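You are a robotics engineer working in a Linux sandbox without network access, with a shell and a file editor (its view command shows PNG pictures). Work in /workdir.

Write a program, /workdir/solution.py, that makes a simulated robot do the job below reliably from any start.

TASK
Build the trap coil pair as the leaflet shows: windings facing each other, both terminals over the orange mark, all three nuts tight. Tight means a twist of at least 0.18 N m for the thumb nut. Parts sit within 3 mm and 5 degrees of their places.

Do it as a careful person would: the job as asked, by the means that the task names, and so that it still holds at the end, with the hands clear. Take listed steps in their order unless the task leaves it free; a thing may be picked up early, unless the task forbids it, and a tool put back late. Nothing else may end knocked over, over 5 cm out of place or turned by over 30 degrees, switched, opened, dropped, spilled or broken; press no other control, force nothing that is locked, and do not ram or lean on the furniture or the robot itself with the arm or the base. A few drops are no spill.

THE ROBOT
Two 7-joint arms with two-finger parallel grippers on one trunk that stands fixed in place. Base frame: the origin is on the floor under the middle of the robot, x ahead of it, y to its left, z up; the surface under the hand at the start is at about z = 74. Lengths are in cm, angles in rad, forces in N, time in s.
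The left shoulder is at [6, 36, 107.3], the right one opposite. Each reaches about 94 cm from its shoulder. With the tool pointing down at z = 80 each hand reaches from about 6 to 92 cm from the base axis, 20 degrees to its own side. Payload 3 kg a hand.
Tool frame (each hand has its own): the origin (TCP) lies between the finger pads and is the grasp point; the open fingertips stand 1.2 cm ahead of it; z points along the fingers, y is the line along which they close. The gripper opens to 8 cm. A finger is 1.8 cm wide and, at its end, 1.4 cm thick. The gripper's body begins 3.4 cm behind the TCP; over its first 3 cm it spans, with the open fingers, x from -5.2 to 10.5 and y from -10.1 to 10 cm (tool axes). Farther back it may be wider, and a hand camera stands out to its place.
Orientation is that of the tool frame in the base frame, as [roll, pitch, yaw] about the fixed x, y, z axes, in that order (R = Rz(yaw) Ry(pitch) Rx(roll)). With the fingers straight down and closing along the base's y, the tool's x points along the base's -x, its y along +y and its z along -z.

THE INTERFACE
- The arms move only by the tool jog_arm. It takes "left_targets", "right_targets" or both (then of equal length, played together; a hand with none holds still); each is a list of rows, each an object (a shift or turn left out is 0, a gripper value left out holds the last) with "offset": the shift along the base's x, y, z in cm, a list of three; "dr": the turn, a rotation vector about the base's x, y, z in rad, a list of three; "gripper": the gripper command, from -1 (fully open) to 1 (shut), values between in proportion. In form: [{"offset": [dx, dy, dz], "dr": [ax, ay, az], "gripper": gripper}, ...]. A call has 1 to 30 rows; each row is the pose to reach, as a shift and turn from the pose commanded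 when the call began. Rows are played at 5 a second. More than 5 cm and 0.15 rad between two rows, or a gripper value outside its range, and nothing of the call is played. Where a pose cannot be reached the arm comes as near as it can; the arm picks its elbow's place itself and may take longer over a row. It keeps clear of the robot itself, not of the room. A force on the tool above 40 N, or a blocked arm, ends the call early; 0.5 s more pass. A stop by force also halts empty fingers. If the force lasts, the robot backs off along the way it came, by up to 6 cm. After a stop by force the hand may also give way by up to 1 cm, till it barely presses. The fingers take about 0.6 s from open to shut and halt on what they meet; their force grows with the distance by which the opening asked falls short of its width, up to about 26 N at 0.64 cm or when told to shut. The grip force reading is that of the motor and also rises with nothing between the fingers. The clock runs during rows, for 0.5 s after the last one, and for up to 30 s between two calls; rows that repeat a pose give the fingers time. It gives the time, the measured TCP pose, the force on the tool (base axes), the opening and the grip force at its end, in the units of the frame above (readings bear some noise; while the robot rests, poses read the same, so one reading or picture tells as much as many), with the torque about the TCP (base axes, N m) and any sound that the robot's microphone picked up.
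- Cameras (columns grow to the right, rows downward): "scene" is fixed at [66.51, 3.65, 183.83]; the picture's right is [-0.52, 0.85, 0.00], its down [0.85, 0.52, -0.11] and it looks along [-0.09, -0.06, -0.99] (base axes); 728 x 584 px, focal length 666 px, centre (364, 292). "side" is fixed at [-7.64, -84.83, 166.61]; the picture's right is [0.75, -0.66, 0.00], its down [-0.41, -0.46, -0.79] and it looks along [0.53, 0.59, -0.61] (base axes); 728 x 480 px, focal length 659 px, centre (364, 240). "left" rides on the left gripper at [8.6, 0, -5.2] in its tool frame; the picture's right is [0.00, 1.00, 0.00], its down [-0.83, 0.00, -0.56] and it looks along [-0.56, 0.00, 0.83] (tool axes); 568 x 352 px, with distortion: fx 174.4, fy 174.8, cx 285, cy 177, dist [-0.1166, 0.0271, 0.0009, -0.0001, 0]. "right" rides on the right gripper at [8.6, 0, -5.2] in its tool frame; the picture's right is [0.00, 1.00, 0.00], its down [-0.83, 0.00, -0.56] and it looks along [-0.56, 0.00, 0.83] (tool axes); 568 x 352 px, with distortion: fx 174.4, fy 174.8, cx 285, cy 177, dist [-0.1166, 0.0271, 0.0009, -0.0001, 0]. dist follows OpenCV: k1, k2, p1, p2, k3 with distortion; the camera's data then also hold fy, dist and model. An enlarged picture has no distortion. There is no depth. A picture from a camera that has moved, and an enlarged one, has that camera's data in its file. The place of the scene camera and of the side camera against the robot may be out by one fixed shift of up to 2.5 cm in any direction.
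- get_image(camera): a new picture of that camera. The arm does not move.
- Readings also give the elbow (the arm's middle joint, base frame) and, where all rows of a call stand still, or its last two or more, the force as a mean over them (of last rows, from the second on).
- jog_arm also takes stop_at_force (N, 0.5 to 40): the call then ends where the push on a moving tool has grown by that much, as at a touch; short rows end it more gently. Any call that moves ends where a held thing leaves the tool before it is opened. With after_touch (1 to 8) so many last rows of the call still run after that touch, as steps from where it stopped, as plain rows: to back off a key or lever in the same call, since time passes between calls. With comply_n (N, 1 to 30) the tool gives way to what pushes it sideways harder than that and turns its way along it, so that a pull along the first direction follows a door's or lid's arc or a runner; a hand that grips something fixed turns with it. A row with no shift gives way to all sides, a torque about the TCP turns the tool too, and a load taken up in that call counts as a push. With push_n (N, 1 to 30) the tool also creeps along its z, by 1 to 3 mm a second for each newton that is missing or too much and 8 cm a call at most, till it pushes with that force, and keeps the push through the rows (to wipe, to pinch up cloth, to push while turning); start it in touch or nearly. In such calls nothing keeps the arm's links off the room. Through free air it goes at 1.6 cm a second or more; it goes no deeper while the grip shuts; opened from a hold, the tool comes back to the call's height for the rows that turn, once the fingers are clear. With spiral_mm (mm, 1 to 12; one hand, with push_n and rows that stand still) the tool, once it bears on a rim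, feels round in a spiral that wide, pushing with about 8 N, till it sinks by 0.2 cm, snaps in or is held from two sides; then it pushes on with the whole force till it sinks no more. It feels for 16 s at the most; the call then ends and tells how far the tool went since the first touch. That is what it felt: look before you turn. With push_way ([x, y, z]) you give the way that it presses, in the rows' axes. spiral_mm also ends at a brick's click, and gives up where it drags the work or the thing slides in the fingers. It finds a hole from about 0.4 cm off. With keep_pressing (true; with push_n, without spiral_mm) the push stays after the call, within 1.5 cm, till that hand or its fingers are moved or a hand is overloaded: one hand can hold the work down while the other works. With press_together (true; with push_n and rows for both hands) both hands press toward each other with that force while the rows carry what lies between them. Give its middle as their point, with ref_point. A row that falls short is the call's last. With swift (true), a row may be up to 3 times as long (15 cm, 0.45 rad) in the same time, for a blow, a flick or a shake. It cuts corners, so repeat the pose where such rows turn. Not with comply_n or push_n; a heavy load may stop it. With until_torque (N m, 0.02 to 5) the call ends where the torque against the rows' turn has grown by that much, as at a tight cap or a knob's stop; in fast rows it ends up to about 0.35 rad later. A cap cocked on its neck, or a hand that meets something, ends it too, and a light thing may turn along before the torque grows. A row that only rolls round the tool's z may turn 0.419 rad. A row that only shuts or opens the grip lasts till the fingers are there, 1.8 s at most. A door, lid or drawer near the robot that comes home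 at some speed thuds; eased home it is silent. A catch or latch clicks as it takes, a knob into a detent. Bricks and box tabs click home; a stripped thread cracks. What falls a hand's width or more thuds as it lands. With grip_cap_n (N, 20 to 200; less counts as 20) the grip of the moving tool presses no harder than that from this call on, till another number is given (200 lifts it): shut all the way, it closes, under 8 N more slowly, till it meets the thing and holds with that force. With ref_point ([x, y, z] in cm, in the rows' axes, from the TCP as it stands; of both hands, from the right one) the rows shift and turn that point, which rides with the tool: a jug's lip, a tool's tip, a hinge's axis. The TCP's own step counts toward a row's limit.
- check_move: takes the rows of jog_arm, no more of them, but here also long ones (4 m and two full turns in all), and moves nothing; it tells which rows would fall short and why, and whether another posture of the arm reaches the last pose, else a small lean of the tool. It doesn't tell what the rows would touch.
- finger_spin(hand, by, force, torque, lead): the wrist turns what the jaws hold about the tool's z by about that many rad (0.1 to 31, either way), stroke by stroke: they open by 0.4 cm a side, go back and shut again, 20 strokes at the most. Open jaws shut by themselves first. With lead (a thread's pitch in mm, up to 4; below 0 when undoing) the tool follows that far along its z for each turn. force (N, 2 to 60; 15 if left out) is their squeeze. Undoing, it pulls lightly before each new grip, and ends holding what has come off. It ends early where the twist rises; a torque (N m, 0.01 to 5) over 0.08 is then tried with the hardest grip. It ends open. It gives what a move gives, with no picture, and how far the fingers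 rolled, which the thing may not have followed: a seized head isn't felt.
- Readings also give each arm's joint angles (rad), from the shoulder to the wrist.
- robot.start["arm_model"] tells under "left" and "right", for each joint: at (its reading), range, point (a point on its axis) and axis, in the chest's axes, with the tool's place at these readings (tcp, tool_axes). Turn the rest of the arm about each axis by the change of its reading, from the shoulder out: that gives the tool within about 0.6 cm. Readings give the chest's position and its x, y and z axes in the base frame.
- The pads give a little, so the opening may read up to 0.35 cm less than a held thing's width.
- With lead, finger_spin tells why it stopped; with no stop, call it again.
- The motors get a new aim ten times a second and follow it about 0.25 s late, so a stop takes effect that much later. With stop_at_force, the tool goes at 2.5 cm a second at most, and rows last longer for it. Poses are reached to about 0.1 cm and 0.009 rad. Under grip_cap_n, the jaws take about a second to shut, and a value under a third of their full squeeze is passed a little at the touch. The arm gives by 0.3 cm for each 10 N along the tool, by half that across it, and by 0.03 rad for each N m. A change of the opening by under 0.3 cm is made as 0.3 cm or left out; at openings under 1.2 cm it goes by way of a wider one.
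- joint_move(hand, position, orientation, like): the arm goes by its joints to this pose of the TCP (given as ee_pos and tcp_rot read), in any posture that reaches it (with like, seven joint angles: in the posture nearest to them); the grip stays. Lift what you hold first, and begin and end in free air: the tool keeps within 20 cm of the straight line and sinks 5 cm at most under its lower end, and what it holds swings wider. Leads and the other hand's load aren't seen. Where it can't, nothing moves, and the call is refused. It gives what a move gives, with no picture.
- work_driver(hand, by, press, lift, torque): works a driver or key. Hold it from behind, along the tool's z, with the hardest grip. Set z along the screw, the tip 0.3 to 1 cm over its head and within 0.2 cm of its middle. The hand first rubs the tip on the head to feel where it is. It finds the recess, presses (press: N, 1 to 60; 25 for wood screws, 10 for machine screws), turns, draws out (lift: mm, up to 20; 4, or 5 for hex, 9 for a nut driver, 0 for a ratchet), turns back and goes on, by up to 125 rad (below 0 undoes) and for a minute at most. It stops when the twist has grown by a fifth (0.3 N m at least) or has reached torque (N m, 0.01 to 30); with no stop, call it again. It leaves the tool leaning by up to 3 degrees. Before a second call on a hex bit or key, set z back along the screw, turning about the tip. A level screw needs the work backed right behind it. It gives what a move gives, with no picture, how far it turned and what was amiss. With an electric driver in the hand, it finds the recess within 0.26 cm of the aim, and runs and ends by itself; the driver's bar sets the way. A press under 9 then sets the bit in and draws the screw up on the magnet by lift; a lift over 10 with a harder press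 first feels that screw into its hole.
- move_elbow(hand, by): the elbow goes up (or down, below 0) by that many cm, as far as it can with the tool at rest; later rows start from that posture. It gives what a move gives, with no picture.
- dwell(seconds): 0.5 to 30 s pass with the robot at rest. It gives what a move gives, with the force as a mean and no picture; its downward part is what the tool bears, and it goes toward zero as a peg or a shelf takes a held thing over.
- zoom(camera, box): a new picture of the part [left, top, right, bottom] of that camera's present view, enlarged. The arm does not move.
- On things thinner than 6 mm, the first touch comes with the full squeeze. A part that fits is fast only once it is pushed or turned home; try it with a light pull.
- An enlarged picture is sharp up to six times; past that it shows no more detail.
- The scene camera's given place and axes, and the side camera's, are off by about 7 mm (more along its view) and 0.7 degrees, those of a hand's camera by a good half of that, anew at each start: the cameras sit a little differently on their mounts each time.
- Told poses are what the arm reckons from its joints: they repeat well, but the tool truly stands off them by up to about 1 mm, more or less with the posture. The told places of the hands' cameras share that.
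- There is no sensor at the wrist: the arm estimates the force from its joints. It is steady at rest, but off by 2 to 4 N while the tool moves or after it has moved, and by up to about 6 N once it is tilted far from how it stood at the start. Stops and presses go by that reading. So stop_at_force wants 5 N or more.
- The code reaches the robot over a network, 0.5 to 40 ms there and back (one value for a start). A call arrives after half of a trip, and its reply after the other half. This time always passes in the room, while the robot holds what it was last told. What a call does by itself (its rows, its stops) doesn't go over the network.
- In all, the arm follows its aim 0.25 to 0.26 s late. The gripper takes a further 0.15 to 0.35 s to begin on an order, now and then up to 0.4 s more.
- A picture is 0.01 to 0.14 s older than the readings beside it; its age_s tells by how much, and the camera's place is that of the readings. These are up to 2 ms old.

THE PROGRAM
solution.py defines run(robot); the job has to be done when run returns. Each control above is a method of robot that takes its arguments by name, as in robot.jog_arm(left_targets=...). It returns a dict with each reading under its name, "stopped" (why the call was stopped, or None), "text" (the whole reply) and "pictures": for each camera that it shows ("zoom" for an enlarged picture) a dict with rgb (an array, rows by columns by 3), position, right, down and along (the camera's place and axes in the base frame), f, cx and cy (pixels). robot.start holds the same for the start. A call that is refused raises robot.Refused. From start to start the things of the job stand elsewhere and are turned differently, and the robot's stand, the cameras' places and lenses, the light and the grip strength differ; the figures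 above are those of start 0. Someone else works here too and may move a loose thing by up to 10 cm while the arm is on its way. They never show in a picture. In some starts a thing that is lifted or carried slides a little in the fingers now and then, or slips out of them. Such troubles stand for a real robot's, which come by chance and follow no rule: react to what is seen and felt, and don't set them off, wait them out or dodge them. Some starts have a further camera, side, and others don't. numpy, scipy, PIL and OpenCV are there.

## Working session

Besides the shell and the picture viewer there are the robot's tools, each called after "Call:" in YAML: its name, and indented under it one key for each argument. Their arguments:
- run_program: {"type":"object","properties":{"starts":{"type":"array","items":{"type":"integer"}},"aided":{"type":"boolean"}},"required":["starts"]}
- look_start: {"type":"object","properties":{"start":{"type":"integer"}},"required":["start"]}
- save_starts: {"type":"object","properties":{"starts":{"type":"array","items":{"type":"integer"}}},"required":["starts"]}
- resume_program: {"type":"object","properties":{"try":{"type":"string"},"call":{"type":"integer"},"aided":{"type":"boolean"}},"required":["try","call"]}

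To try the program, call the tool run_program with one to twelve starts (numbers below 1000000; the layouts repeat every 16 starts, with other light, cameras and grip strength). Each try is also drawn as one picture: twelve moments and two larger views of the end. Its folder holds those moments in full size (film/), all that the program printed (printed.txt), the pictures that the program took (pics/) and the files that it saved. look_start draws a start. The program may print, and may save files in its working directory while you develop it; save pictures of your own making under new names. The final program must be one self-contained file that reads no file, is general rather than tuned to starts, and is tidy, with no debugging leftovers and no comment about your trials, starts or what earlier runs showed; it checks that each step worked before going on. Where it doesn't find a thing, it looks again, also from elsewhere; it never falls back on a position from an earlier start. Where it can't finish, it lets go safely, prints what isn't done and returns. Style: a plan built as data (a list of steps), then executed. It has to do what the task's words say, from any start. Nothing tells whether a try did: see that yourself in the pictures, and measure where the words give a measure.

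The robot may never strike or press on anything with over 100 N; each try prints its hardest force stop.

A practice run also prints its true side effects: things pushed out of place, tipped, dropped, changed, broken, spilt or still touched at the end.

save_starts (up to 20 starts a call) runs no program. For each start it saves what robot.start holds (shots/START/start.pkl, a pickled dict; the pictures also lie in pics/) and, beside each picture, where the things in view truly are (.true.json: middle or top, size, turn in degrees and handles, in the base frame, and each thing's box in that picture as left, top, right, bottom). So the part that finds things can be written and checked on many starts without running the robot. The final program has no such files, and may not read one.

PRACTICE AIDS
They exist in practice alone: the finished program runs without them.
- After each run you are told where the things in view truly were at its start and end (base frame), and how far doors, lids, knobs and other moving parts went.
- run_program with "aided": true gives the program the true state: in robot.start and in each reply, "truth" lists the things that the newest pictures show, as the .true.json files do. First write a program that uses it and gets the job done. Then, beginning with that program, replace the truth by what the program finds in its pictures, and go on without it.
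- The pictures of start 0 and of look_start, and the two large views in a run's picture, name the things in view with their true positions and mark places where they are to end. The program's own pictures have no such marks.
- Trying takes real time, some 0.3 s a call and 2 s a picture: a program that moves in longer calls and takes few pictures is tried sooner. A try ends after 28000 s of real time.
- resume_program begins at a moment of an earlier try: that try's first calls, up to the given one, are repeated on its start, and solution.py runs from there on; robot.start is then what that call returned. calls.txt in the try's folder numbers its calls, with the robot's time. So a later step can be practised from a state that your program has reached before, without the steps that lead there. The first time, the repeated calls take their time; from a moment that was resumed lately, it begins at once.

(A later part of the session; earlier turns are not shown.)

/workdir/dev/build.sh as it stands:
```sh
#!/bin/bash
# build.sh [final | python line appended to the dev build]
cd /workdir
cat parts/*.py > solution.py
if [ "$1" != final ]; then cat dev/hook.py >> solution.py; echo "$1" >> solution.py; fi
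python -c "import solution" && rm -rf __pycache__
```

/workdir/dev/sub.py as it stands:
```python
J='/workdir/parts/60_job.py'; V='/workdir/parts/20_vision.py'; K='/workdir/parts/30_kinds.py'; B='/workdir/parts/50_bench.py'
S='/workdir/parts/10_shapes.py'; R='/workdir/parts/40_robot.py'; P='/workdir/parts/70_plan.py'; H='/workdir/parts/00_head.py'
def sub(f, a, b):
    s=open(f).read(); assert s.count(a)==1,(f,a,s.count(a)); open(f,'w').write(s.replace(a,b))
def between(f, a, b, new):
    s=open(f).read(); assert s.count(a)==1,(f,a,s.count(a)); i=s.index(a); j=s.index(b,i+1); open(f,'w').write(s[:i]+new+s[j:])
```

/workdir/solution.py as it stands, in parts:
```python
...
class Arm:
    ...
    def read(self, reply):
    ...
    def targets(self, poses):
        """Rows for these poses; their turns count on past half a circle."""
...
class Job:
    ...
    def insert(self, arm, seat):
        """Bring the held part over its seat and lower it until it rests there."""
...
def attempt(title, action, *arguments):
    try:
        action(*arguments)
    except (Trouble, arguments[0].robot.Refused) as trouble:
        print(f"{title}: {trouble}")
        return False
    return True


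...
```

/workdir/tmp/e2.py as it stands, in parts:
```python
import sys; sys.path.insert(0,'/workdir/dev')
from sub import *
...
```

```bash
cd /workdir && dev/build.sh final; awk 'length>120{print FILENAME": "FNR": "length}' parts/*.py; python -m pyflakes solution.py 2>&1 | head; python - <<'E'
import ast,re,collections
src=open('/workdir/solution.py').read(); t=ast.parse(src)
names=[]
for n in ast.walk(t):
    if isinstance(n,(ast.FunctionDef,ast.ClassDef)): names.append(n.name)
for n in t.body:
    if isinstance(n,ast.Assign):
        for x in ast.walk(n.targets[0]):
            if isinstance(x,ast.Name): names.append(x.id)
for n in ast.walk(t):
    if isinstance(n,ast.Attribute) and isinstance(n.ctx,ast.Store): names.append(n.attr)
for n in set(names):
    if len(re.findall(r'\b'+n+r'\b',src))<2: print('unused',n)
E
grep -n "#" solution.py | grep -v "^[0-9]*:# ----" | cut -c1-190; wc -l solution.py
```

```text
python3.13: No module named pyflakes
unused run
228:# Base and coil have their origin under the middle of the stud circle, with mark and terminal at -y.
262:# The leaflet has its origin at the middle of its lower edge and leans back along +x.
275:# The bench's shelf and the instruments beyond its tape, from the near right corner of its top.
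336:# The shares of a shape's edges and colours that a picture bears out, and the share of it in sight.
391:        points = points + 0.2 * unit(self.eye - points)  # what a thing merely touches does not hide it
658:# One way to lie on the bench. Searches try the pose at `yaws` and let it turn by `play`;
659:# a part let go within `slack` of the pose tips into it by itself. All three are in degrees.
661:# Where to pinch a part: the point between the pads, the line along which they close, their opening.
697:    rests: list  # the one from which it is mounted comes first
699:    sign: Shape = None  # the piece to look for by its colours, if not the whole shape
702:    floor: float = 0.25  # how far the fingertips stay above the part's foot
703:    entry: float = STUD_TOP  # height of its foot over the base's when it meets what guides it
730:    askew: bool = False  # it has fallen on something, so its tilt and height have to be measured too
768:    pose: np.ndarray  # of the part, in the tool frame
776:LEVEL = TABLE + 12.0  # fingertips and loads travel at this height, over the tallest part
936:        self.mount = np.eye(4)  # the true camera in the frame of the told one
968:PAD = 0.9  # half the side of a finger's pad
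969:AMPLE, SNUG = 1.5, 0.9  # the gaps wished for: to things at large, and to the thing worked on
977:        self.seated = {}  # name of a seat: (kind, pose in the base's frame)
978:        self.refuted = []  # things that proved not to be where, or not to lie as, they were taken to
1065:    droop = 0.2 * hold.kind.shape.radius if hold else 0.0  # a load may slide and tip in the fingers
1217:FOUND, STILL_THERE = 0.47, 0.36  # least merit of a fit: of a new find, and of a thing where it is expected
1218:CLEAR = 0.55  # with a poorer fit than this, a part may be lying askew
1219:DOUBT = 0.12  # what a fit's merit is marked down by for being askew, or for each time it proved wrong
1220:TIGHT, TIGHT_ENOUGH = 0.3, 0.23  # twist on a nut, in N m: as first asked, and the least where the fingers slip
1221:PITCH = 1.0  # of a nut's thread, in mm
1222:STROKES = (200 * DEG, 80 * DEG)  # of the wrist; the short one is for where room is lacking
1231:        self.before = None  # the last scene view in which everything was accounted for
1232:        self.anchors = {}  # kind of coil: its pose as a hand's camera measured it
1287:        for thing in unseen:  # what has fallen may merely hide it
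1420:    # ------------------------------------------------------------ handling
1426:        frame = pose(arm.tool[:3, 3], (0, 0, np.arctan2(-arm.tool[0, 1], arm.tool[1, 1])))  # level, y across the jaws
1470:            held[1, 3] = move.hold.pose[1, 3]  # the fingers have centred it
1623:    # ------------------------------------------------------------ steps
1673:NUT_START = STUD_TOP - 1.0  # a nut slides this far down before its thread takes
1721 solution.py
```

```bash
cd /workdir && cat > tmp/e3.py <<'E'
import sys; sys.path.insert(0,'/workdir/dev')
from sub import *
sub(P,'''    except (Trouble, arguments[0].robot.Refused) as trouble:
''','''    except Exception as trouble:  # whatever went wrong, the hands still have to be made safe
''')
E
python tmp/e3.py; dev/build.sh final; cp solution.py tmp/final_v43.py
```

```text
(no output)
```

Call:
run_program:
  starts: [60,61,62,63,64,65,66,67,68,69,70,71]

```text
start 60: the program ran to its end; ended at 1338 s after 727 calls; force stops 0; side effects: none; picture: runs/024_start60/film.png
truly, at the start (base frame, cm): coil base middle [62.6, 7.1, 79.2], turned -86.0 degrees; trap coil middle [57.8, 25.2, 74.9], turned 91.0 degrees; science cell middle [46.6, 6.6, 76.8], turned -150.0 degrees; trap coil middle [59.2, -14.0, 74.9], turned 88.0 degrees; coil spacer middle [68.2, 29.4, 77.9], turned -91.0 degrees; coil spacer middle [68.1, 24.6, 77.9], turned -91.0 degrees; coil spacer middle [68.0, 19.8, 77.9], turned -91.0 degrees; thumb nut middle [44.1, 1.2, 74.7], turned -79.0 degrees; thumb nut middle [78.9, -16.4, 74.7], turned 160.0 degrees; thumb nut middle [40.8, -7.9, 74.7], turned 30.0 degrees; spacer stand middle [68.1, 24.6, 75.1], turned -91.0 degrees; green plug middle [58.1, 45.2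, 74.6], turned -90.0 degrees; coil leaflet middle [85.0, 13.5, 87.3], turned -97.0 degrees; green plug middle [58.1, 51.8, 74.6], turned -90.0 degrees; green patch lead middle [47.1, 48.5, 74.3]
truly, at the end (base frame, cm): coil base middle [62.6, 7.2, 79.2], turned -86.0 degrees; trap coil middle [62.6, 7.1, 76.4], turned -86.0 degrees; science cell middle [62.1, 7.1, 77.7], turned 94.0 degrees; trap coil middle [62.6, 7.2, 81.8], turned 94.0 degrees; coil spacer middle [68.3, 7.6, 79.1], turned -106.0 degrees; coil spacer middle [58.6, 12.3, 79.1], turned -110.0 degrees; coil spacer middle [59.4, 1.5, 79.1], turned -73.0 degrees; thumb nut middle [58.6, 12.2, 83.4], turned -111.0 degrees; thumb nut middle [68.3, 7.6, 83.4], turned 157.0 degrees; thumb nut middle [59.4, 1.5, 83.4], turned -16.0 degrees; green patch lead middle [47.1, 48.5, 74.3]; red patch lead middle [47.1, 62.5, 74.3]; green plug middle [58.1, 51.8, 74.6], turned -90.0 degrees; green plug middle [58.1, 45.2, 74.6], turned -90.0 degrees; red plug middle [58.1, 59.2, 74.6], turned -90.0 degrees; red plug middle [58.0, 65.8, 74.6], turned -90.0 degrees
put on spacer 3: the spacer slipped out of the left hand
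The coil pair is built.

start 61: the program ran to its end; ended at 1383 s after 773 calls; force stops 0; side effects: none; picture: runs/024_start61/film.png
truly, at the start (base frame, cm): coil base middle [58.7, -5.6, 79.2], turned 88.0 degrees; trap coil middle [66.3, 21.9, 74.9], turned -168.0 degrees; science cell middle [54.9, 8.8, 76.8], turned -38.0 degrees; trap coil middle [65.0, -22.0, 74.9], turned 85.0 degrees; coil spacer middle [78.9, 18.5, 77.9], turned -76.0 degrees; coil spacer middle [80.0, 13.8, 77.9], turned -76.0 degrees; coil spacer middle [81.2, 9.2, 77.9], turned -76.0 degrees; thumb nut middle [78.7, -28.0, 74.7], turned 119.0 degrees; thumb nut middle [76.7, -2.5, 74.7], turned -7.0 degrees; thumb nut middle [70.6, -6.5, 74.7], turned 166.0 degrees; green patch lead middle [57.1, 38.5, 74.3]; green plug middle [68.1, 35.2, 74.6], turned -90.0 degrees; green plug middle [68.1, 41.8, 74.6], turned -90.0 degrees; red patch lead middle [57.1, 52.5, 74.3]; red plug middle [68.1, 49.2, 74.6], turned -90.0 degrees
truly, at the end (base frame, cm): coil base middle [58.6, -5.7, 79.2], turned 89.0 degrees; trap coil middle [58.7, -5.7, 76.4], turned 89.0 degrees; science cell middle [59.1, -5.7, 77.7], turned -1.0 degrees; trap coil middle [58.7, -5.7, 81.8], turned -91.0 degrees; coil spacer middle [62.3, -0.3, 79.1], turned -90.0 degrees; coil spacer middle [62.2, -11.1, 79.1], turned -110.0 degrees; coil spacer middle [52.9, -5.6, 79.1], turned -134.0 degrees; thumb nut middle [52.9, -5.6, 83.4], turned 93.0 degrees; thumb nut middle [62.2, -11.1, 83.4], turned 29.0 degrees; thumb nut middle [62.3, -0.4, 83.4], turned 113.0 degrees; red patch lead middle [57.1, 52.5, 74.3]; green patch lead middle [57.1, 38.5, 74.3]; red plug middle [68.1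, 49.2, 74.6], turned -90.0 degrees; red plug middle [68.1, 55.8, 74.6], turned -90.0 degrees; green plug middle [68.1, 41.8, 74.6], turned -90.0 degrees; green plug middle [68.1, 35.2, 74.6], turned -90.0 degrees
The coil pair is built.

start 62: the program ran to its end; ended at 1338 s after 704 calls; force stops 0; side effects: none; picture: runs/024_start62/film.png
truly, at the start (base frame, cm): coil base middle [66.3, -10.9, 79.2], turned 0.0 degrees; trap coil middle [61.5, 11.4, 74.9], turned 18.0 degrees; science cell middle [48.2, -16.5, 76.8], turned 92.0 degrees; trap coil middle [59.6, -28.2, 74.9], turned 95.0 degrees; coil spacer middle [77.2, 9.9, 77.9], turned -104.0 degrees; coil spacer middle [76.0, 5.3, 77.9], turned -104.0 degrees; coil spacer middle [74.8, 0.6, 77.9], turned -104.0 degrees; thumb nut middle [76.2, -31.9, 74.7], turned 141.0 degrees; thumb nut middle [78.9, -12.4, 74.7], turned 20.0 degrees; thumb nut middle [47.7, -21.3, 74.7], turned 83.0 degrees; green plug middle [63.1, 30.2, 74.6], turned -90.0 degrees; green patch lead middle [52.1, 33.5, 74.3]; green plug middle [63.1, 36.8, 74.6], turned -90.0 degrees; red plug middle [63.1, 44.2, 74.6], turned -90.0 degrees; spacer stand middle [76.0, 5.3, 75.1], turned -104.0 degrees; red patch lead middle [52.1, 47.5, 74.3]
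truly, at the end (base frame, cm): coil base middle [66.2, -11.0, 79.2], turned 0.0 degrees; trap coil middle [66.2, -11.0, 76.4], turned 0.0 degrees; science cell middle [66.3, -11.4, 77.7], turned 90.0 degrees; trap coil middle [66.3, -10.9, 81.8], turned -180.0 degrees; coil spacer middle [66.2, -5.2, 79.1], turned -103.0 degrees; coil spacer middle [60.9, -14.6, 79.1], turned -61.0 degrees; coil spacer middle [71.6, -14.6, 79.1], turned -120.0 degrees; thumb nut middle [66.2, -5.3, 83.4], turned 151.0 degrees; thumb nut middle [60.9, -14.6, 83.4], turned -116.0 degrees; thumb nut middle [71.6, -14.6, 83.4], turned 55.0 degrees; red patch lead middle [52.1, 47.5, 74.3]; green patch lead middle [52.1, 33.5, 74.3]; red plug middle [63.1, 50.8, 74.6], turned -90.0 degrees; red plug middle [63.1, 44.2, 74.6], turned -90.0 degrees; green plug middle [63.1, 36.8, 74.6], turned -90.0 degrees; green plug middle [63.1, 30.2, 74.6], turned -90.0 degrees
The coil pair is built.

start 63: the program ran to its end; ended at 1493 s after 760 calls; force stops 0; side effects: none; picture: runs/024_start63/film.png
truly, at the start (base frame, cm): coil base middle [59.3, -7.8, 79.2], turned -33.0 degrees; trap coil middle [48.5, 17.4, 74.9], turned 32.0 degrees; science cell middle [39.8, -3.9, 76.8], turned -90.0 degrees; trap coil middle [53.1, -27.5, 74.9], turned 99.0 degrees; coil spacer middle [65.0, 22.5, 77.9], turned -89.0 degrees; coil spacer middle [65.1, 17.7, 77.9], turned -89.0 degrees; coil spacer middle [65.1, 12.9, 77.9], turned -89.0 degrees; thumb nut middle [64.5, 7.2, 74.7], turned -102.0 degrees; thumb nut middle [66.7, -24.3, 74.7], turned 11.0 degrees; thumb nut middle [74.4, -23.6, 74.7], turned 49.0 degrees; spacer stand middle [65.1, 17.7, 75.1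], turned -89.0 degrees; green plug middle [58.1, 30.2, 74.6], turned -90.0 degrees; green patch lead middle [47.1, 33.5, 74.3]; green plug middle [58.1, 36.8, 74.6], turned -90.0 degrees; coil leaflet middle [90.6, -11.7, 87.3], turned -91.0 degrees
truly, at the end (base frame, cm): coil base middle [59.3, -7.6, 79.2], turned -32.0 degrees; trap coil middle [59.4, -7.6, 76.4], turned -32.0 degrees; science cell middle [59.1, -8.0, 77.7], turned -122.0 degrees; trap coil middle [59.3, -7.6, 81.8], turned 148.0 degrees; coil spacer middle [62.4, -2.7, 79.1], turned 146.0 degrees; coil spacer middle [52.9, -7.8, 79.1], turned -107.0 degrees; coil spacer middle [62.0, -13.4, 79.1], turned -77.0 degrees; thumb nut middle [62.0, -13.5, 83.4], turned -152.0 degrees; thumb nut middle [52.9, -7.8, 83.4], turned 8.0 degrees; thumb nut middle [62.4, -2.7, 83.4], turned 39.0 degrees; red patch lead middle [47.1, 47.5, 74.3]; red plug middle [58.1, 50.8, 74.6], turned -90.0 degrees; red plug middle [58.1, 44.2, 74.6], turned -90.0 degrees; green patch lead middle [47.1, 33.5, 74.3]; green plug middle [58.1, 36.8, 74.6], turned -90.0 degrees; green plug middle [58.1, 30.2, 74.6], turned -90.0 degrees
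The coil pair is built.

start 64: the program ran to its end; ended at 1315 s after 679 calls; force stops 0; side effects: none; picture: runs/024_start64/film.png
truly, at the start (base frame, cm): coil base middle [56.6, -2.9, 79.2], turned -101.0 degrees; trap coil middle [52.1, 23.1, 74.9], turned 139.0 degrees; science cell middle [43.4, 0.1, 76.8], turned 53.0 degrees; trap coil middle [52.4, -22.1, 74.9], turned 85.0 degrees; coil spacer middle [67.6, 24.4, 77.9], turned -90.0 degrees; coil spacer middle [67.6, 19.6, 77.9], turned -90.0 degrees; coil spacer middle [67.5, 14.8, 77.9], turned -90.0 degrees; thumb nut middle [65.1, -29.2, 74.7], turned 28.0 degrees; thumb nut middle [81.3, -30.1, 74.7], turned -62.0 degrees; thumb nut middle [68.9, -10.4, 74.7], turned 52.0 degrees; green patch lead middle [47.1, 38.5, 74.3]; green plug middle [58.1, 35.2, 74.6], turned -90.0 degrees; green plug middle [58.1, 41.8, 74.6], turned -90.0 degrees; spacer stand middle [67.6, 19.6, 75.1], turned -90.0 degrees; red plug middle [58.1, 49.2, 74.6], turned -90.0 degrees; red patch lead middle [47.1, 52.5, 74.3]
truly, at the end (base frame, cm): coil base middle [56.5, -2.9, 79.2], turned -101.0 degrees; trap coil middle [56.6, -2.9, 76.4], turned -101.0 degrees; science cell middle [56.1, -2.9, 77.7], turned -101.0 degrees; trap coil middle [56.5, -2.9, 81.8], turned 79.0 degrees; coil spacer middle [62.2, -4.0, 79.1], turned -130.0 degrees; coil spacer middle [54.0, 3.0, 79.1], turned -131.0 degrees; coil spacer middle [51.9, -7.5, 79.1], turned -87.0 degrees; thumb nut middle [54.0, 3.0, 83.4], turned -4.0 degrees; thumb nut middle [62.1, -4.0, 83.4], turned -51.0 degrees; thumb nut middle [52.0, -7.5, 83.4], turned 123.0 degrees; red patch lead middle [47.1, 52.5, 74.3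]; green patch lead middle [47.1, 38.5, 74.3]; red plug middle [58.1, 49.2, 74.6], turned -90.0 degrees; red plug middle [58.1, 55.8, 74.6], turned -90.0 degrees; green plug middle [58.1, 41.8, 74.6], turned -90.0 degrees; green plug middle [58.1, 35.2, 74.6], turned -90.0 degrees
The coil pair is built.

start 65: the program ran to its end; ended at 1372 s after 680 calls; force stops 0; side effects: none; picture: runs/024_start65/film.png
truly, at the start (base frame, cm): coil base middle [72.1, -8.3, 79.2], turned -79.0 degrees; trap coil middle [65.1, 17.2, 74.9], turned -102.0 degrees; science cell middle [80.5, -25.0, 76.8], turned 114.0 degrees; trap coil middle [61.7, -28.7, 74.9], turned 80.0 degrees; coil spacer middle [80.8, 16.4, 77.9], turned -64.0 degrees; coil spacer middle [83.0, 12.1, 77.9], turned -64.0 degrees; coil spacer middle [85.1, 7.8, 77.9], turned -64.0 degrees; thumb nut middle [86.0, -10.1, 74.7], turned -113.0 degrees; thumb nut middle [72.0, 5.7, 74.7], turned 37.0 degrees; thumb nut middle [55.6, -9.9, 74.7], turned 24.0 degrees; green patch lead middle [62.1, 33.5, 74.3]; green plug middle [73.1, 30.2, 74.6], turned -90.0 degrees; green plug middle [73.1, 36.8, 74.6], turned -90.0 degrees; red patch lead middle [62.1, 47.5, 74.3]; red plug middle [73.1, 44.2, 74.6], turned -90.0 degrees; spacer stand middle [83.0, 12.1, 75.1], turned -64.0 degrees
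truly, at the end (base frame, cm): coil base middle [72.1, -8.3, 79.2], turned -79.0 degrees; trap coil middle [72.2, -8.4, 76.4], turned -79.0 degrees; science cell middle [71.7, -8.5, 77.7], turned -79.0 degrees; trap coil middle [72.2, -8.3, 81.8], turned 101.0 degrees; coil spacer middle [69.7, -14.3, 79.1], turned -78.0 degrees; coil spacer middle [67.5, -3.7, 79.1], turned -107.0 degrees; coil spacer middle [77.7, -7.2, 79.1], turned -81.0 degrees; thumb nut middle [77.7, -7.2, 83.4], turned 173.0 degrees; thumb nut middle [67.5, -3.8, 83.4], turned 57.0 degrees; thumb nut middle [69.6, -14.3, 83.4], turned -14.0 degrees; red patch lead middle [62.1, 47.5, 74.3]; green patch lead middle [62.1, 33.5, 74.3]; red plug middle [73.1, 50.8, 74.6], turned -90.0 degrees; red plug middle [73.1, 44.2, 74.6], turned -90.0 degrees
The coil pair is built.

start 66: the program ran to its end; ended at 1278 s after 702 calls; force stops 0; side effects: none; picture: runs/024_start66/film.png
truly, at the start (base frame, cm): coil base middle [55.1, -4.8, 79.2], turned -94.0 degrees; trap coil middle [54.0, 18.3, 74.9], turned -45.0 degrees; science cell middle [38.7, -8.8, 76.8], turned -121.0 degrees; trap coil middle [53.2, -27.0, 74.9], turned 84.0 degrees; coil spacer middle [72.6, 9.9, 77.9], turned -90.0 degrees; coil spacer middle [72.6, 5.1, 77.9], turned -90.0 degrees; coil spacer middle [72.6, 0.3, 77.9], turned -90.0 degrees; thumb nut middle [66.9, -15.9, 74.7], turned -175.0 degrees; thumb nut middle [66.4, 4.8, 74.7], turned -159.0 degrees; thumb nut middle [68.7, -21.2, 74.7], turned 18.0 degrees; green plug middle [58.1, 30.2, 74.6], turned -90.0 degrees; green patch lead middle [47.1, 33.5, 74.3]; coil leaflet middle [89.7, -13.3, 87.3], turned -98.0 degrees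; green plug middle [58.1, 36.8, 74.6], turned -90.0 degrees; spacer stand middle [72.6, 5.1, 75.1], turned -90.0 degrees; red plug middle [58.1, 44.2, 74.6], turned -90.0 degrees
truly, at the end (base frame, cm): coil base middle [55.0, -4.9, 79.2], turned -94.0 degrees; trap coil middle [55.1, -4.9, 76.4], turned -94.0 degrees; science cell middle [54.6, -4.9, 77.7], turned -4.0 degrees; trap coil middle [55.0, -5.0, 81.8], turned 86.0 degrees; coil spacer middle [60.8, -5.3, 79.1], turned -91.0 degrees; coil spacer middle [51.8, 0.7, 79.1], turned -76.0 degrees; coil spacer middle [51.1, -10.0, 79.1], turned -94.0 degrees; thumb nut middle [51.8, 0.7, 83.4], turned 177.0 degrees; thumb nut middle [51.1, -10.0, 83.4], turned -115.0 degrees; thumb nut middle [60.7, -5.3, 83.4], turned -30.0 degrees; red patch lead middle [47.1, 47.5, 74.3]; red plug middle [58.1, 50.8, 74.6], turned -90.0 degrees; red plug middle [58.1, 44.2, 74.6], turned -90.0 degrees; green patch lead middle [47.1, 33.5, 74.3]; green plug middle [58.1, 36.8, 74.6], turned -90.0 degrees; green plug middle [58.1, 30.2, 74.6], turned -90.0 degrees
The coil pair is built.

start 67: the program ran to its end; ended at 1439 s after 734 calls; force stops 0; side effects: none; picture: runs/024_start67/film.png
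truly, at the start (base frame, cm): coil base middle [54.2, -6.8, 79.2], turned -7.0 degrees; trap coil middle [54.9, 14.4, 74.9], turned -63.0 degrees; science cell middle [65.7, -18.8, 76.8], turned -111.0 degrees; trap coil middle [54.5, -26.9, 74.9], turned 84.0 degrees; coil spacer middle [71.7, 15.5, 77.9], turned -109.0 degrees; coil spacer middle [70.1, 11.0, 77.9], turned -109.0 degrees; coil spacer middle [68.5, 6.5, 77.9], turned -109.0 degrees; thumb nut middle [67.7, -24.3, 74.7], turned -133.0 degrees; thumb nut middle [72.3, -4.7, 74.7], turned 107.0 degrees; thumb nut middle [39.0, -27.0, 74.7], turned -33.0 degrees; green plug middle [58.1, 30.2, 74.6], turned -90.0 degrees; spacer stand middle [70.1, 11.0, 75.1], turned -109.0 degrees; green plug middle [58.1, 36.8, 74.6], turned -90.0 degrees; green patch lead middle [47.1, 33.5, 74.3]; red plug middle [58.1, 44.2, 74.6], turned -90.0 degrees; red patch lead middle [47.1, 47.5, 74.3]
truly, at the end (base frame, cm): coil base middle [54.1, -6.9, 79.2], turned -6.0 degrees; trap coil middle [54.1, -6.9, 76.4], turned -6.0 degrees; science cell middle [54.1, -7.4, 77.7], turned -96.0 degrees; trap coil middle [54.2, -6.9, 81.8], turned 174.0 degrees; coil spacer middle [54.7, -1.3, 79.1], turned -125.0 degrees; coil spacer middle [48.4, -9.9, 79.1], turned -133.0 degrees; coil spacer middle [59.1, -11.1, 79.1], turned -103.0 degrees; thumb nut middle [48.4, -9.9, 83.4], turned -159.0 degrees; thumb nut middle [54.7, -1.2, 83.4], turned 124.0 degrees; thumb nut middle [59.1, -11.1, 83.4], turned -46.0 degrees; red patch lead middle [47.1, 47.5, 74.3]; red plug middle [58.1, 50.8, 74.6], turned -90.0 degrees; red plug middle [58.1, 44.2, 74.6], turned -90.0 degrees; green patch lead middle [47.1, 33.5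, 74.3]; green plug middle [58.1, 36.8, 74.6], turned -90.0 degrees; green plug middle [58.1, 30.2, 74.6], turned -90.0 degrees
put on the upper coil: the upper coil is not where it was
The coil pair is built.

start 68: the program ran to its end; ended at 1334 s after 733 calls; force stops 0; side effects: none; picture: runs/024_start68/film.png
truly, at the start (base frame, cm): coil base middle [52.6, -10.0, 79.2], turned 4.0 degrees; trap coil middle [53.0, 14.3, 74.9], turned -71.0 degrees; science cell middle [71.0, -29.2, 76.8], turned 159.0 degrees; trap coil middle [51.3, -28.2, 74.9], turned 99.0 degrees; coil spacer middle [71.7, 10.6, 77.9], turned -118.0 degrees; coil spacer middle [69.5, 6.3, 77.9], turned -118.0 degrees; coil spacer middle [67.2, 2.1, 77.9], turned -118.0 degrees; thumb nut middle [38.4, -2.9, 74.7], turned 163.0 degrees; thumb nut middle [65.2, -16.2, 74.7], turned 156.0 degrees; thumb nut middle [70.7, -9.1, 74.7], turned -174.0 degrees; spacer stand middle [69.5, 6.3, 75.1], turned -118.0 degrees; green plug middle [58.1, 30.2, 74.6], turned -90.0 degrees; coil leaflet middle [89.8, -5.5, 87.3], turned -86.0 degrees; green plug middle [58.1, 36.8, 74.6], turned -90.0 degrees; green patch lead middle [47.1, 33.5, 74.3]; red plug middle [58.1, 44.2, 74.6], turned -90.0 degrees
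truly, at the end (base frame, cm): coil base middle [52.6, -10.2, 79.2], turned 4.0 degrees; trap coil middle [52.6, -10.1, 76.4], turned 4.0 degrees; science cell middle [52.7, -10.6, 77.7], turned -176.0 degrees; trap coil middle [52.6, -10.2, 81.8], turned -177.0 degrees; coil spacer middle [52.3, -4.5, 79.1], turned -130.0 degrees; coil spacer middle [47.5, -14.1, 79.1], turned -116.0 degrees; coil spacer middle [58.2, -13.4, 79.1], turned -132.0 degrees; thumb nut middle [58.2, -13.4, 83.4], turned 82.0 degrees; thumb nut middle [47.5, -14.1, 83.4], turned 61.0 degrees; thumb nut middle [52.2, -4.5, 83.4], turned 180.0 degrees; red patch lead middle [47.1, 47.5, 74.3]; red plug middle [58.1, 50.8, 74.6], turned -90.0 degrees; red plug middle [58.1, 44.2, 74.6], turned -90.0 degrees; green patch lead middle [47.1, 33.5, 74.3]; green plug middle [58.1, 36.8, 74.6], turned -90.0 degrees; green plug middle [58.1, 30.2, 74.6], turned -90.0 degrees
The coil pair is built.

start 69: the program ran to its end; ended at 1378 s after 718 calls; force stops 0; side effects: none; picture: runs/024_start69/film.png
truly, at the start (base frame, cm): coil base middle [68.2, -8.2, 79.2], turned 29.0 degrees; trap coil middle [57.7, 17.7, 74.9], turned -49.0 degrees; science cell middle [52.6, -33.3, 76.8], turned -76.0 degrees; trap coil middle [64.6, -28.6, 74.9], turned 76.0 degrees; coil spacer middle [79.7, 16.0, 77.9], turned -96.0 degrees; coil spacer middle [79.2, 11.2, 77.9], turned -96.0 degrees; coil spacer middle [78.7, 6.4, 77.9], turned -96.0 degrees; thumb nut middle [76.7, -28.5, 74.7], turned 136.0 degrees; thumb nut middle [80.0, -22.9, 74.7], turned -121.0 degrees; thumb nut middle [77.2, -34.8, 74.7], turned 141.0 degrees; green plug middle [63.1, 30.2, 74.6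], turned -90.0 degrees; green patch lead middle [52.1, 33.5, 74.3]; green plug middle [63.1, 36.8, 74.6], turned -90.0 degrees; red plug middle [63.1, 44.2, 74.6], turned -90.0 degrees; spacer stand middle [79.2, 11.2, 75.1], turned -96.0 degrees
truly, at the end (base frame, cm): coil base middle [68.1, -8.2, 79.2], turned 29.0 degrees; trap coil middle [68.2, -8.3, 76.4], turned 29.0 degrees; science cell middle [68.4, -8.7, 77.7], turned 29.0 degrees; trap coil middle [68.2, -8.2, 81.8], turned -151.0 degrees; coil spacer middle [65.3, -3.3, 79.1], turned -105.0 degrees; coil spacer middle [65.2, -14.0, 79.1], turned -90.0 degrees; coil spacer middle [74.6, -8.8, 79.1], turned -134.0 degrees; thumb nut middle [74.6, -8.8, 83.4], turned 118.0 degrees; thumb nut middle [65.2, -14.0, 83.4], turned -96.0 degrees; thumb nut middle [65.4, -3.3, 83.4], turned 118.0 degrees; red patch lead middle [52.1, 47.5, 74.3]; green patch lead middle [52.1, 33.5, 74.3]; red plug middle [63.1, 50.8, 74.6], turned -90.0 degrees; red plug middle [63.1, 44.2, 74.6], turned -90.0 degrees; green plug middle [63.1, 36.8, 74.6], turned -90.0 degrees; green plug middle [63.1, 30.2, 74.6], turned -90.0 degrees
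put on nut 3: the nut slipped out of the right hand
The coil pair is built.

start 70: the program ran to its end; ended at 1488 s after 1205 calls; force stops 0; side effects: none; picture: runs/024_start70/film.png
truly, at the start (base frame, cm): coil base middle [57.2, -9.3, 79.2], turned -99.0 degrees; trap coil middle [56.6, 13.4, 74.9], turned -4.0 degrees; science cell middle [43.1, -0.1, 76.8], turned 14.0 degrees; trap coil middle [55.9, -27.8, 74.9], turned 81.0 degrees; coil spacer middle [72.5, 14.6, 77.9], turned -114.0 degrees; coil spacer middle [70.5, 10.2, 77.9], turned -114.0 degrees; coil spacer middle [68.6, 5.8, 77.9], turned -114.0 degrees; thumb nut middle [70.4, -7.9, 74.7], turned 180.0 degrees; thumb nut middle [39.9, -22.2, 74.7], turned -3.0 degrees; thumb nut middle [45.0, -9.0, 74.7], turned -141.0 degrees; green plug middle [58.1, 30.2, 74.6], turned -90.0 degrees; green plug middle [58.1, 36.8, 74.6], turned -90.0 degrees; green patch lead middle [47.1, 33.5, 74.3]; red plug middle [58.1, 44.2, 74.6], turned -90.0 degrees; spacer stand middle [70.5, 10.2, 75.1], turned -114.0 degrees; red plug middle [58.1, 50.8, 74.6], turned -90.0 degrees
truly, at the end (base frame, cm): coil base middle [57.1, -9.4, 79.2], turned -99.0 degrees; trap coil middle [57.1, -9.4, 76.4], turned -99.0 degrees; science cell middle [56.6, -9.3, 77.7], turned -99.0 degrees; trap coil middle [57.1, -9.4, 81.8], turned 81.0 degrees; coil spacer middle [62.8, -10.3, 79.1], turned -144.0 degrees; coil spacer middle [54.4, -3.6, 79.1], turned -129.0 degrees; coil spacer middle [52.7, -14.2, 79.1], turned -116.0 degrees; thumb nut middle [62.7, -10.3, 83.4], turned 74.0 degrees; thumb nut middle [52.7, -14.2, 83.4], turned 4.0 degrees; thumb nut middle [54.4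, -3.6, 83.4], turned -36.0 degrees; red patch lead middle [47.1, 47.5, 74.3]; red plug middle [58.1, 50.8, 74.6], turned -90.0 degrees; red plug middle [58.1, 44.2, 74.6], turned -90.0 degrees; green patch lead middle [47.1, 33.5, 74.3]; green plug middle [58.1, 36.8, 74.6], turned -90.0 degrees; green plug middle [58.1, 30.2, 74.6], turned -90.0 degrees
put on the cell: the cell slipped out of the right hand
The coil pair is built.

start 71: the program ran to its end; ended at 1324 s after 709 calls; force stops 0; side effects: none; picture: runs/024_start71/film.png
truly, at the start (base frame, cm): coil base middle [65.1, -3.5, 79.2], turned -104.0 degrees; trap coil middle [58.9, 18.5, 74.9], turned 122.0 degrees; science cell middle [47.3, 3.0, 76.8], turned 35.0 degrees; trap coil middle [62.2, -23.1, 74.9], turned 82.0 degrees; coil spacer middle [74.0, 22.6, 77.9], turned -71.0 degrees; coil spacer middle [75.5, 18.1, 77.9], turned -71.0 degrees; coil spacer middle [77.1, 13.5, 77.9], turned -71.0 degrees; thumb nut middle [45.6, -10.4, 74.7], turned -145.0 degrees; thumb nut middle [74.2, -20.8, 74.7], turned -147.0 degrees; thumb nut middle [78.8, -10.4, 74.7], turned 87.0 degrees; green plug middle [63.1, 35.2, 74.6], turned -90.0 degrees; green plug middle [63.1, 41.8, 74.6], turned -90.0 degrees; spacer stand middle [75.5, 18.1, 75.1], turned -71.0 degrees; green patch lead middle [52.1, 38.5, 74.3]; red plug middle [63.1, 49.2, 74.6], turned -90.0 degrees
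truly, at the end (base frame, cm): coil base middle [65.1, -3.5, 79.2], turned -104.0 degrees; trap coil middle [65.1, -3.5, 76.4], turned -104.0 degrees; science cell middle [64.6, -3.4, 77.7], turned 76.0 degrees; trap coil middle [65.1, -3.5, 81.8], turned 76.0 degrees; coil spacer middle [60.3, -7.9, 79.1], turned -89.0 degrees; coil spacer middle [62.9, 2.5, 79.1], turned -89.0 degrees; coil spacer middle [70.7, -4.9, 79.1], turned -74.0 degrees; thumb nut middle [60.3, -7.9, 83.4], turned -158.0 degrees; thumb nut middle [62.9, 2.5, 83.4], turned 155.0 degrees; thumb nut middle [70.7, -4.9, 83.4], turned 121.0 degrees; red patch lead middle [52.1, 52.5, 74.3]; green patch lead middle [52.1, 38.5, 74.3]; red plug middle [63.1, 49.2, 74.6], turned -90.0 degrees; red plug middle [63.1, 55.8, 74.6], turned -90.0 degrees; green plug middle [63.1, 41.8, 74.6], turned -90.0 degrees; green plug middle [63.1, 35.2, 74.6], turned -90.0 degrees
The coil pair is built.
```

```bash
cd /workdir; cmp solution.py tmp/final_v43.py && echo same; ls runs/024_start70 runs/024_start70/film; for d in runs/024_*; do echo "$d: $(tr '\n' '|' < $d/printed.txt)"; done; grep -c finger_spin runs/024_*/calls.txt
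```

```text
same
runs/024_start70:
calls.txt
film
film.png
pics
printed.txt
solution.py

runs/024_start70/film:
00_0s.png
01_56s.png
02_90s.png
03_149s.png
04_234s.png
05_327s.png
06_507s.png
07_664s.png
08_830s.png
09_1024s.png
10_1204s.png
11_1488s.png
runs/024_start60: put on spacer 3: the spacer slipped out of the left hand|The coil pair is built.|
runs/024_start61: The coil pair is built.|
runs/024_start62: The coil pair is built.|
runs/024_start63: The coil pair is built.|
runs/024_start64: The coil pair is built.|
runs/024_start65: The coil pair is built.|
runs/024_start66: The coil pair is built.|
runs/024_start67: put on the upper coil: the upper coil is not where it was|The coil pair is built.|
runs/024_start68: The coil pair is built.|
runs/024_start69: put on nut 3: the nut slipped out of the right hand|The coil pair is built.|
runs/024_start70: put on the cell: the cell slipped out of the right hand|The coil pair is built.|
runs/024_start71: The coil pair is built.|
runs/024_start60/calls.txt:37
runs/024_start61/calls.txt:39
runs/024_start62/calls.txt:40
runs/024_start63/calls.txt:45
runs/024_start64/calls.txt:38
runs/024_start65/calls.txt:41
runs/024_start66/calls.txt:38
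runs/024_start67/calls.txt:39
runs/024_start68/calls.txt:40
runs/024_start69/calls.txt:42
runs/024_start70/calls.txt:38
runs/024_start71/calls.txt:38
```

View /workdir/runs/024_start70/film.png

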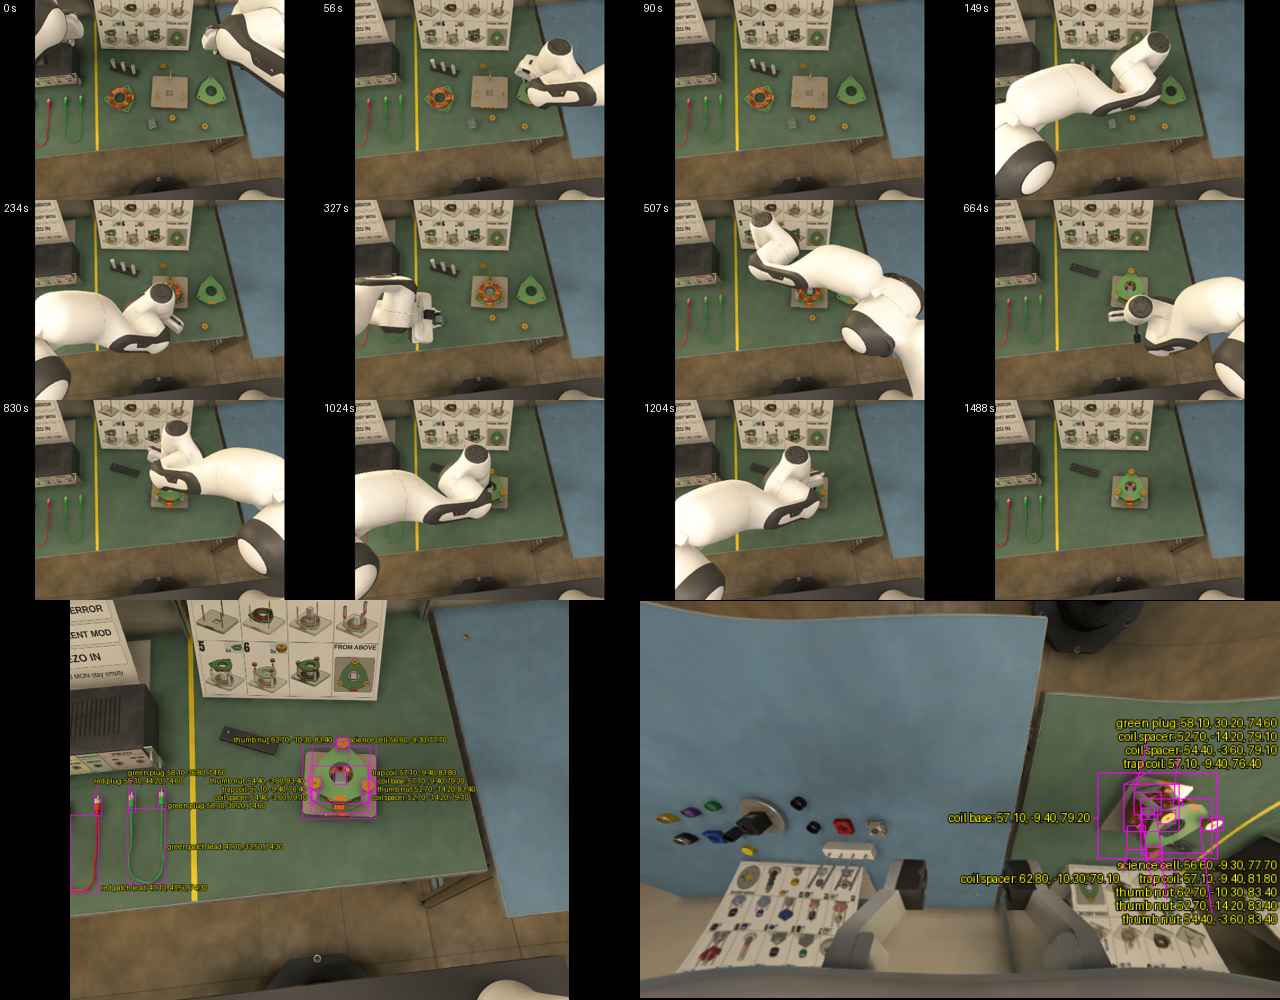

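```bash
cd /workdir && python - <<'E'
import glob,cv2,numpy as np
tiles=[]
for d in sorted(glob.glob('runs/024_start*')):
    im=cv2.imread(sorted(glob.glob(d+'/film/11_*.png'))[0]); f=im.astype(float)+6
    b,g,r=np.moveaxis(f,2,0)
    lime=((g/b>1.55)&(g/r>1.02)&(g>110)).astype(np.float32)
    s=cv2.blur(lime,(45,45)); y,x=np.unravel_index(s.argmax(),s.shape)
    t=cv2.resize(cv2.getRectSubPix(im,(160,160),(float(x),float(y))),(320,320),interpolation=cv2.INTER_CUBIC)
    cv2.putText(t,d[-2:],(5,20),0,.7,(0,255,255),2); tiles.append(t)
cv2.imwrite('tmp/end.png',np.vstack([np.hstack(tiles[i:i+4]) for i in (0,4,8)]))
E
```

```text
(no output)
```

View /workdir/tmp/end.png

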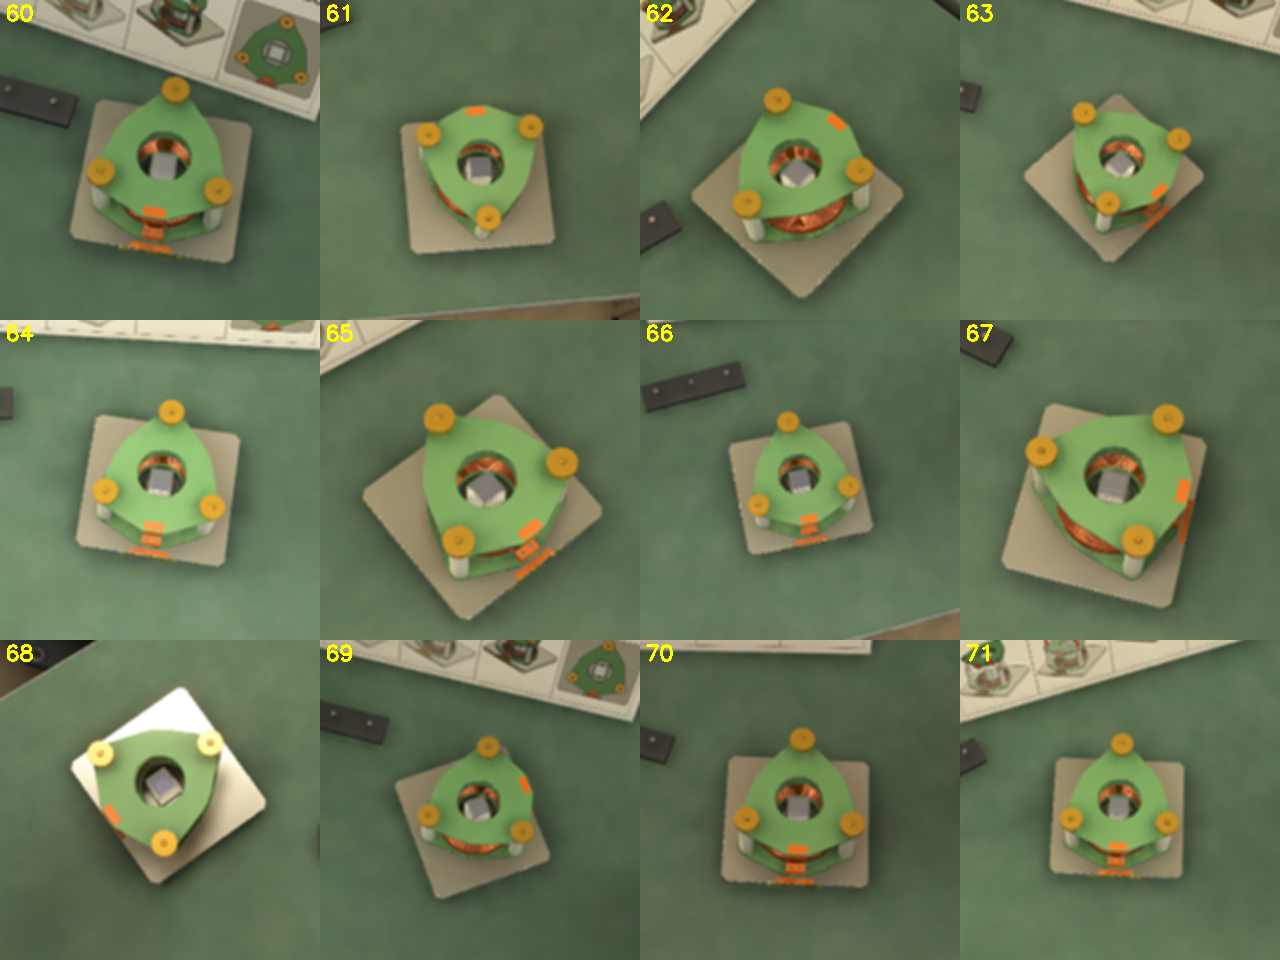

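```bash
cd /workdir; grep -h "rose to the torque" runs/021_start5[0-2]/log.txt | cut -c1-260 | head -6
```

```text
[781]    r 0 {'hand': 'right', 'by': 3.490658503988659, 'force': 60, 'torque': 0.3, 'lead': 1.0} [60.85, -5.15, 84.15] [-3.142, 0.009, -2.215] F [-1.3, 1.2, 0.2] Tz 0.13 op 3.87 0.1 the twist at the wrist rose to the torque asked for ['fingers rolled: 2.723', 
[798]    r 0 {'hand': 'right', 'by': 3.490658503988659, 'force': 60, 'torque': 0.3, 'lead': 1.0} [60.85, -5.14, 84.04] [3.142, -0.002, -0.159] F [-2.0, -1.2, -1.2] Tz 0.02 op 3.87 0.0 the twist at the wrist rose to the torque asked for ['fingers rolled: 0.017'
[813]    r 0 {'hand': 'right', 'by': 3.490658503988659, 'force': 60, 'torque': 0.3, 'lead': 1.0} [60.85, -5.14, 84.07] [-3.142, -0.002, -0.138] F [-2.5, -0.5, -1.4] Tz 0.06 op 3.87 0.0 the twist at the wrist rose to the torque asked for ['fingers rolled: 0.017
[1025]    l 0 {'hand': 'left', 'by': 3.490658503988659, 'force': 60, 'torque': 0.3, 'lead': 1.0} [51.76, 0.77, 84.12] [-3.127, 0.002, 1.239] F [-0.6, 0.8, 2.1] Tz -0.1 op 3.97 0.1 the twist at the wrist rose to the torque asked for ['fingers rolled: 2.723', 's
[1044]    l 0 {'hand': 'left', 'by': 3.490658503988659, 'force': 60, 'torque': 0.3, 'lead': 1.0} [51.88, 0.78, 84.09] [-3.141, 0.0, -2.988] F [-0.2, -0.4, -1.1] Tz -0.13 op 3.87 0.1 the twist at the wrist rose to the torque asked for ['fingers rolled: 0.035', 
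[1268]    r 0 {'hand': 'right', 'by': 3.490658503988659, 'force': 60, 'torque': 0.3, 'lead': 1.0} [51.24, -10.04, 84.09] [-3.142, 0.002, -2.398] F [-0.5, -1.0, 0.3] Tz 0.19 op 3.98 0.1 the twist at the wrist rose to the torque asked for ['fingers rolled: 2.723
```

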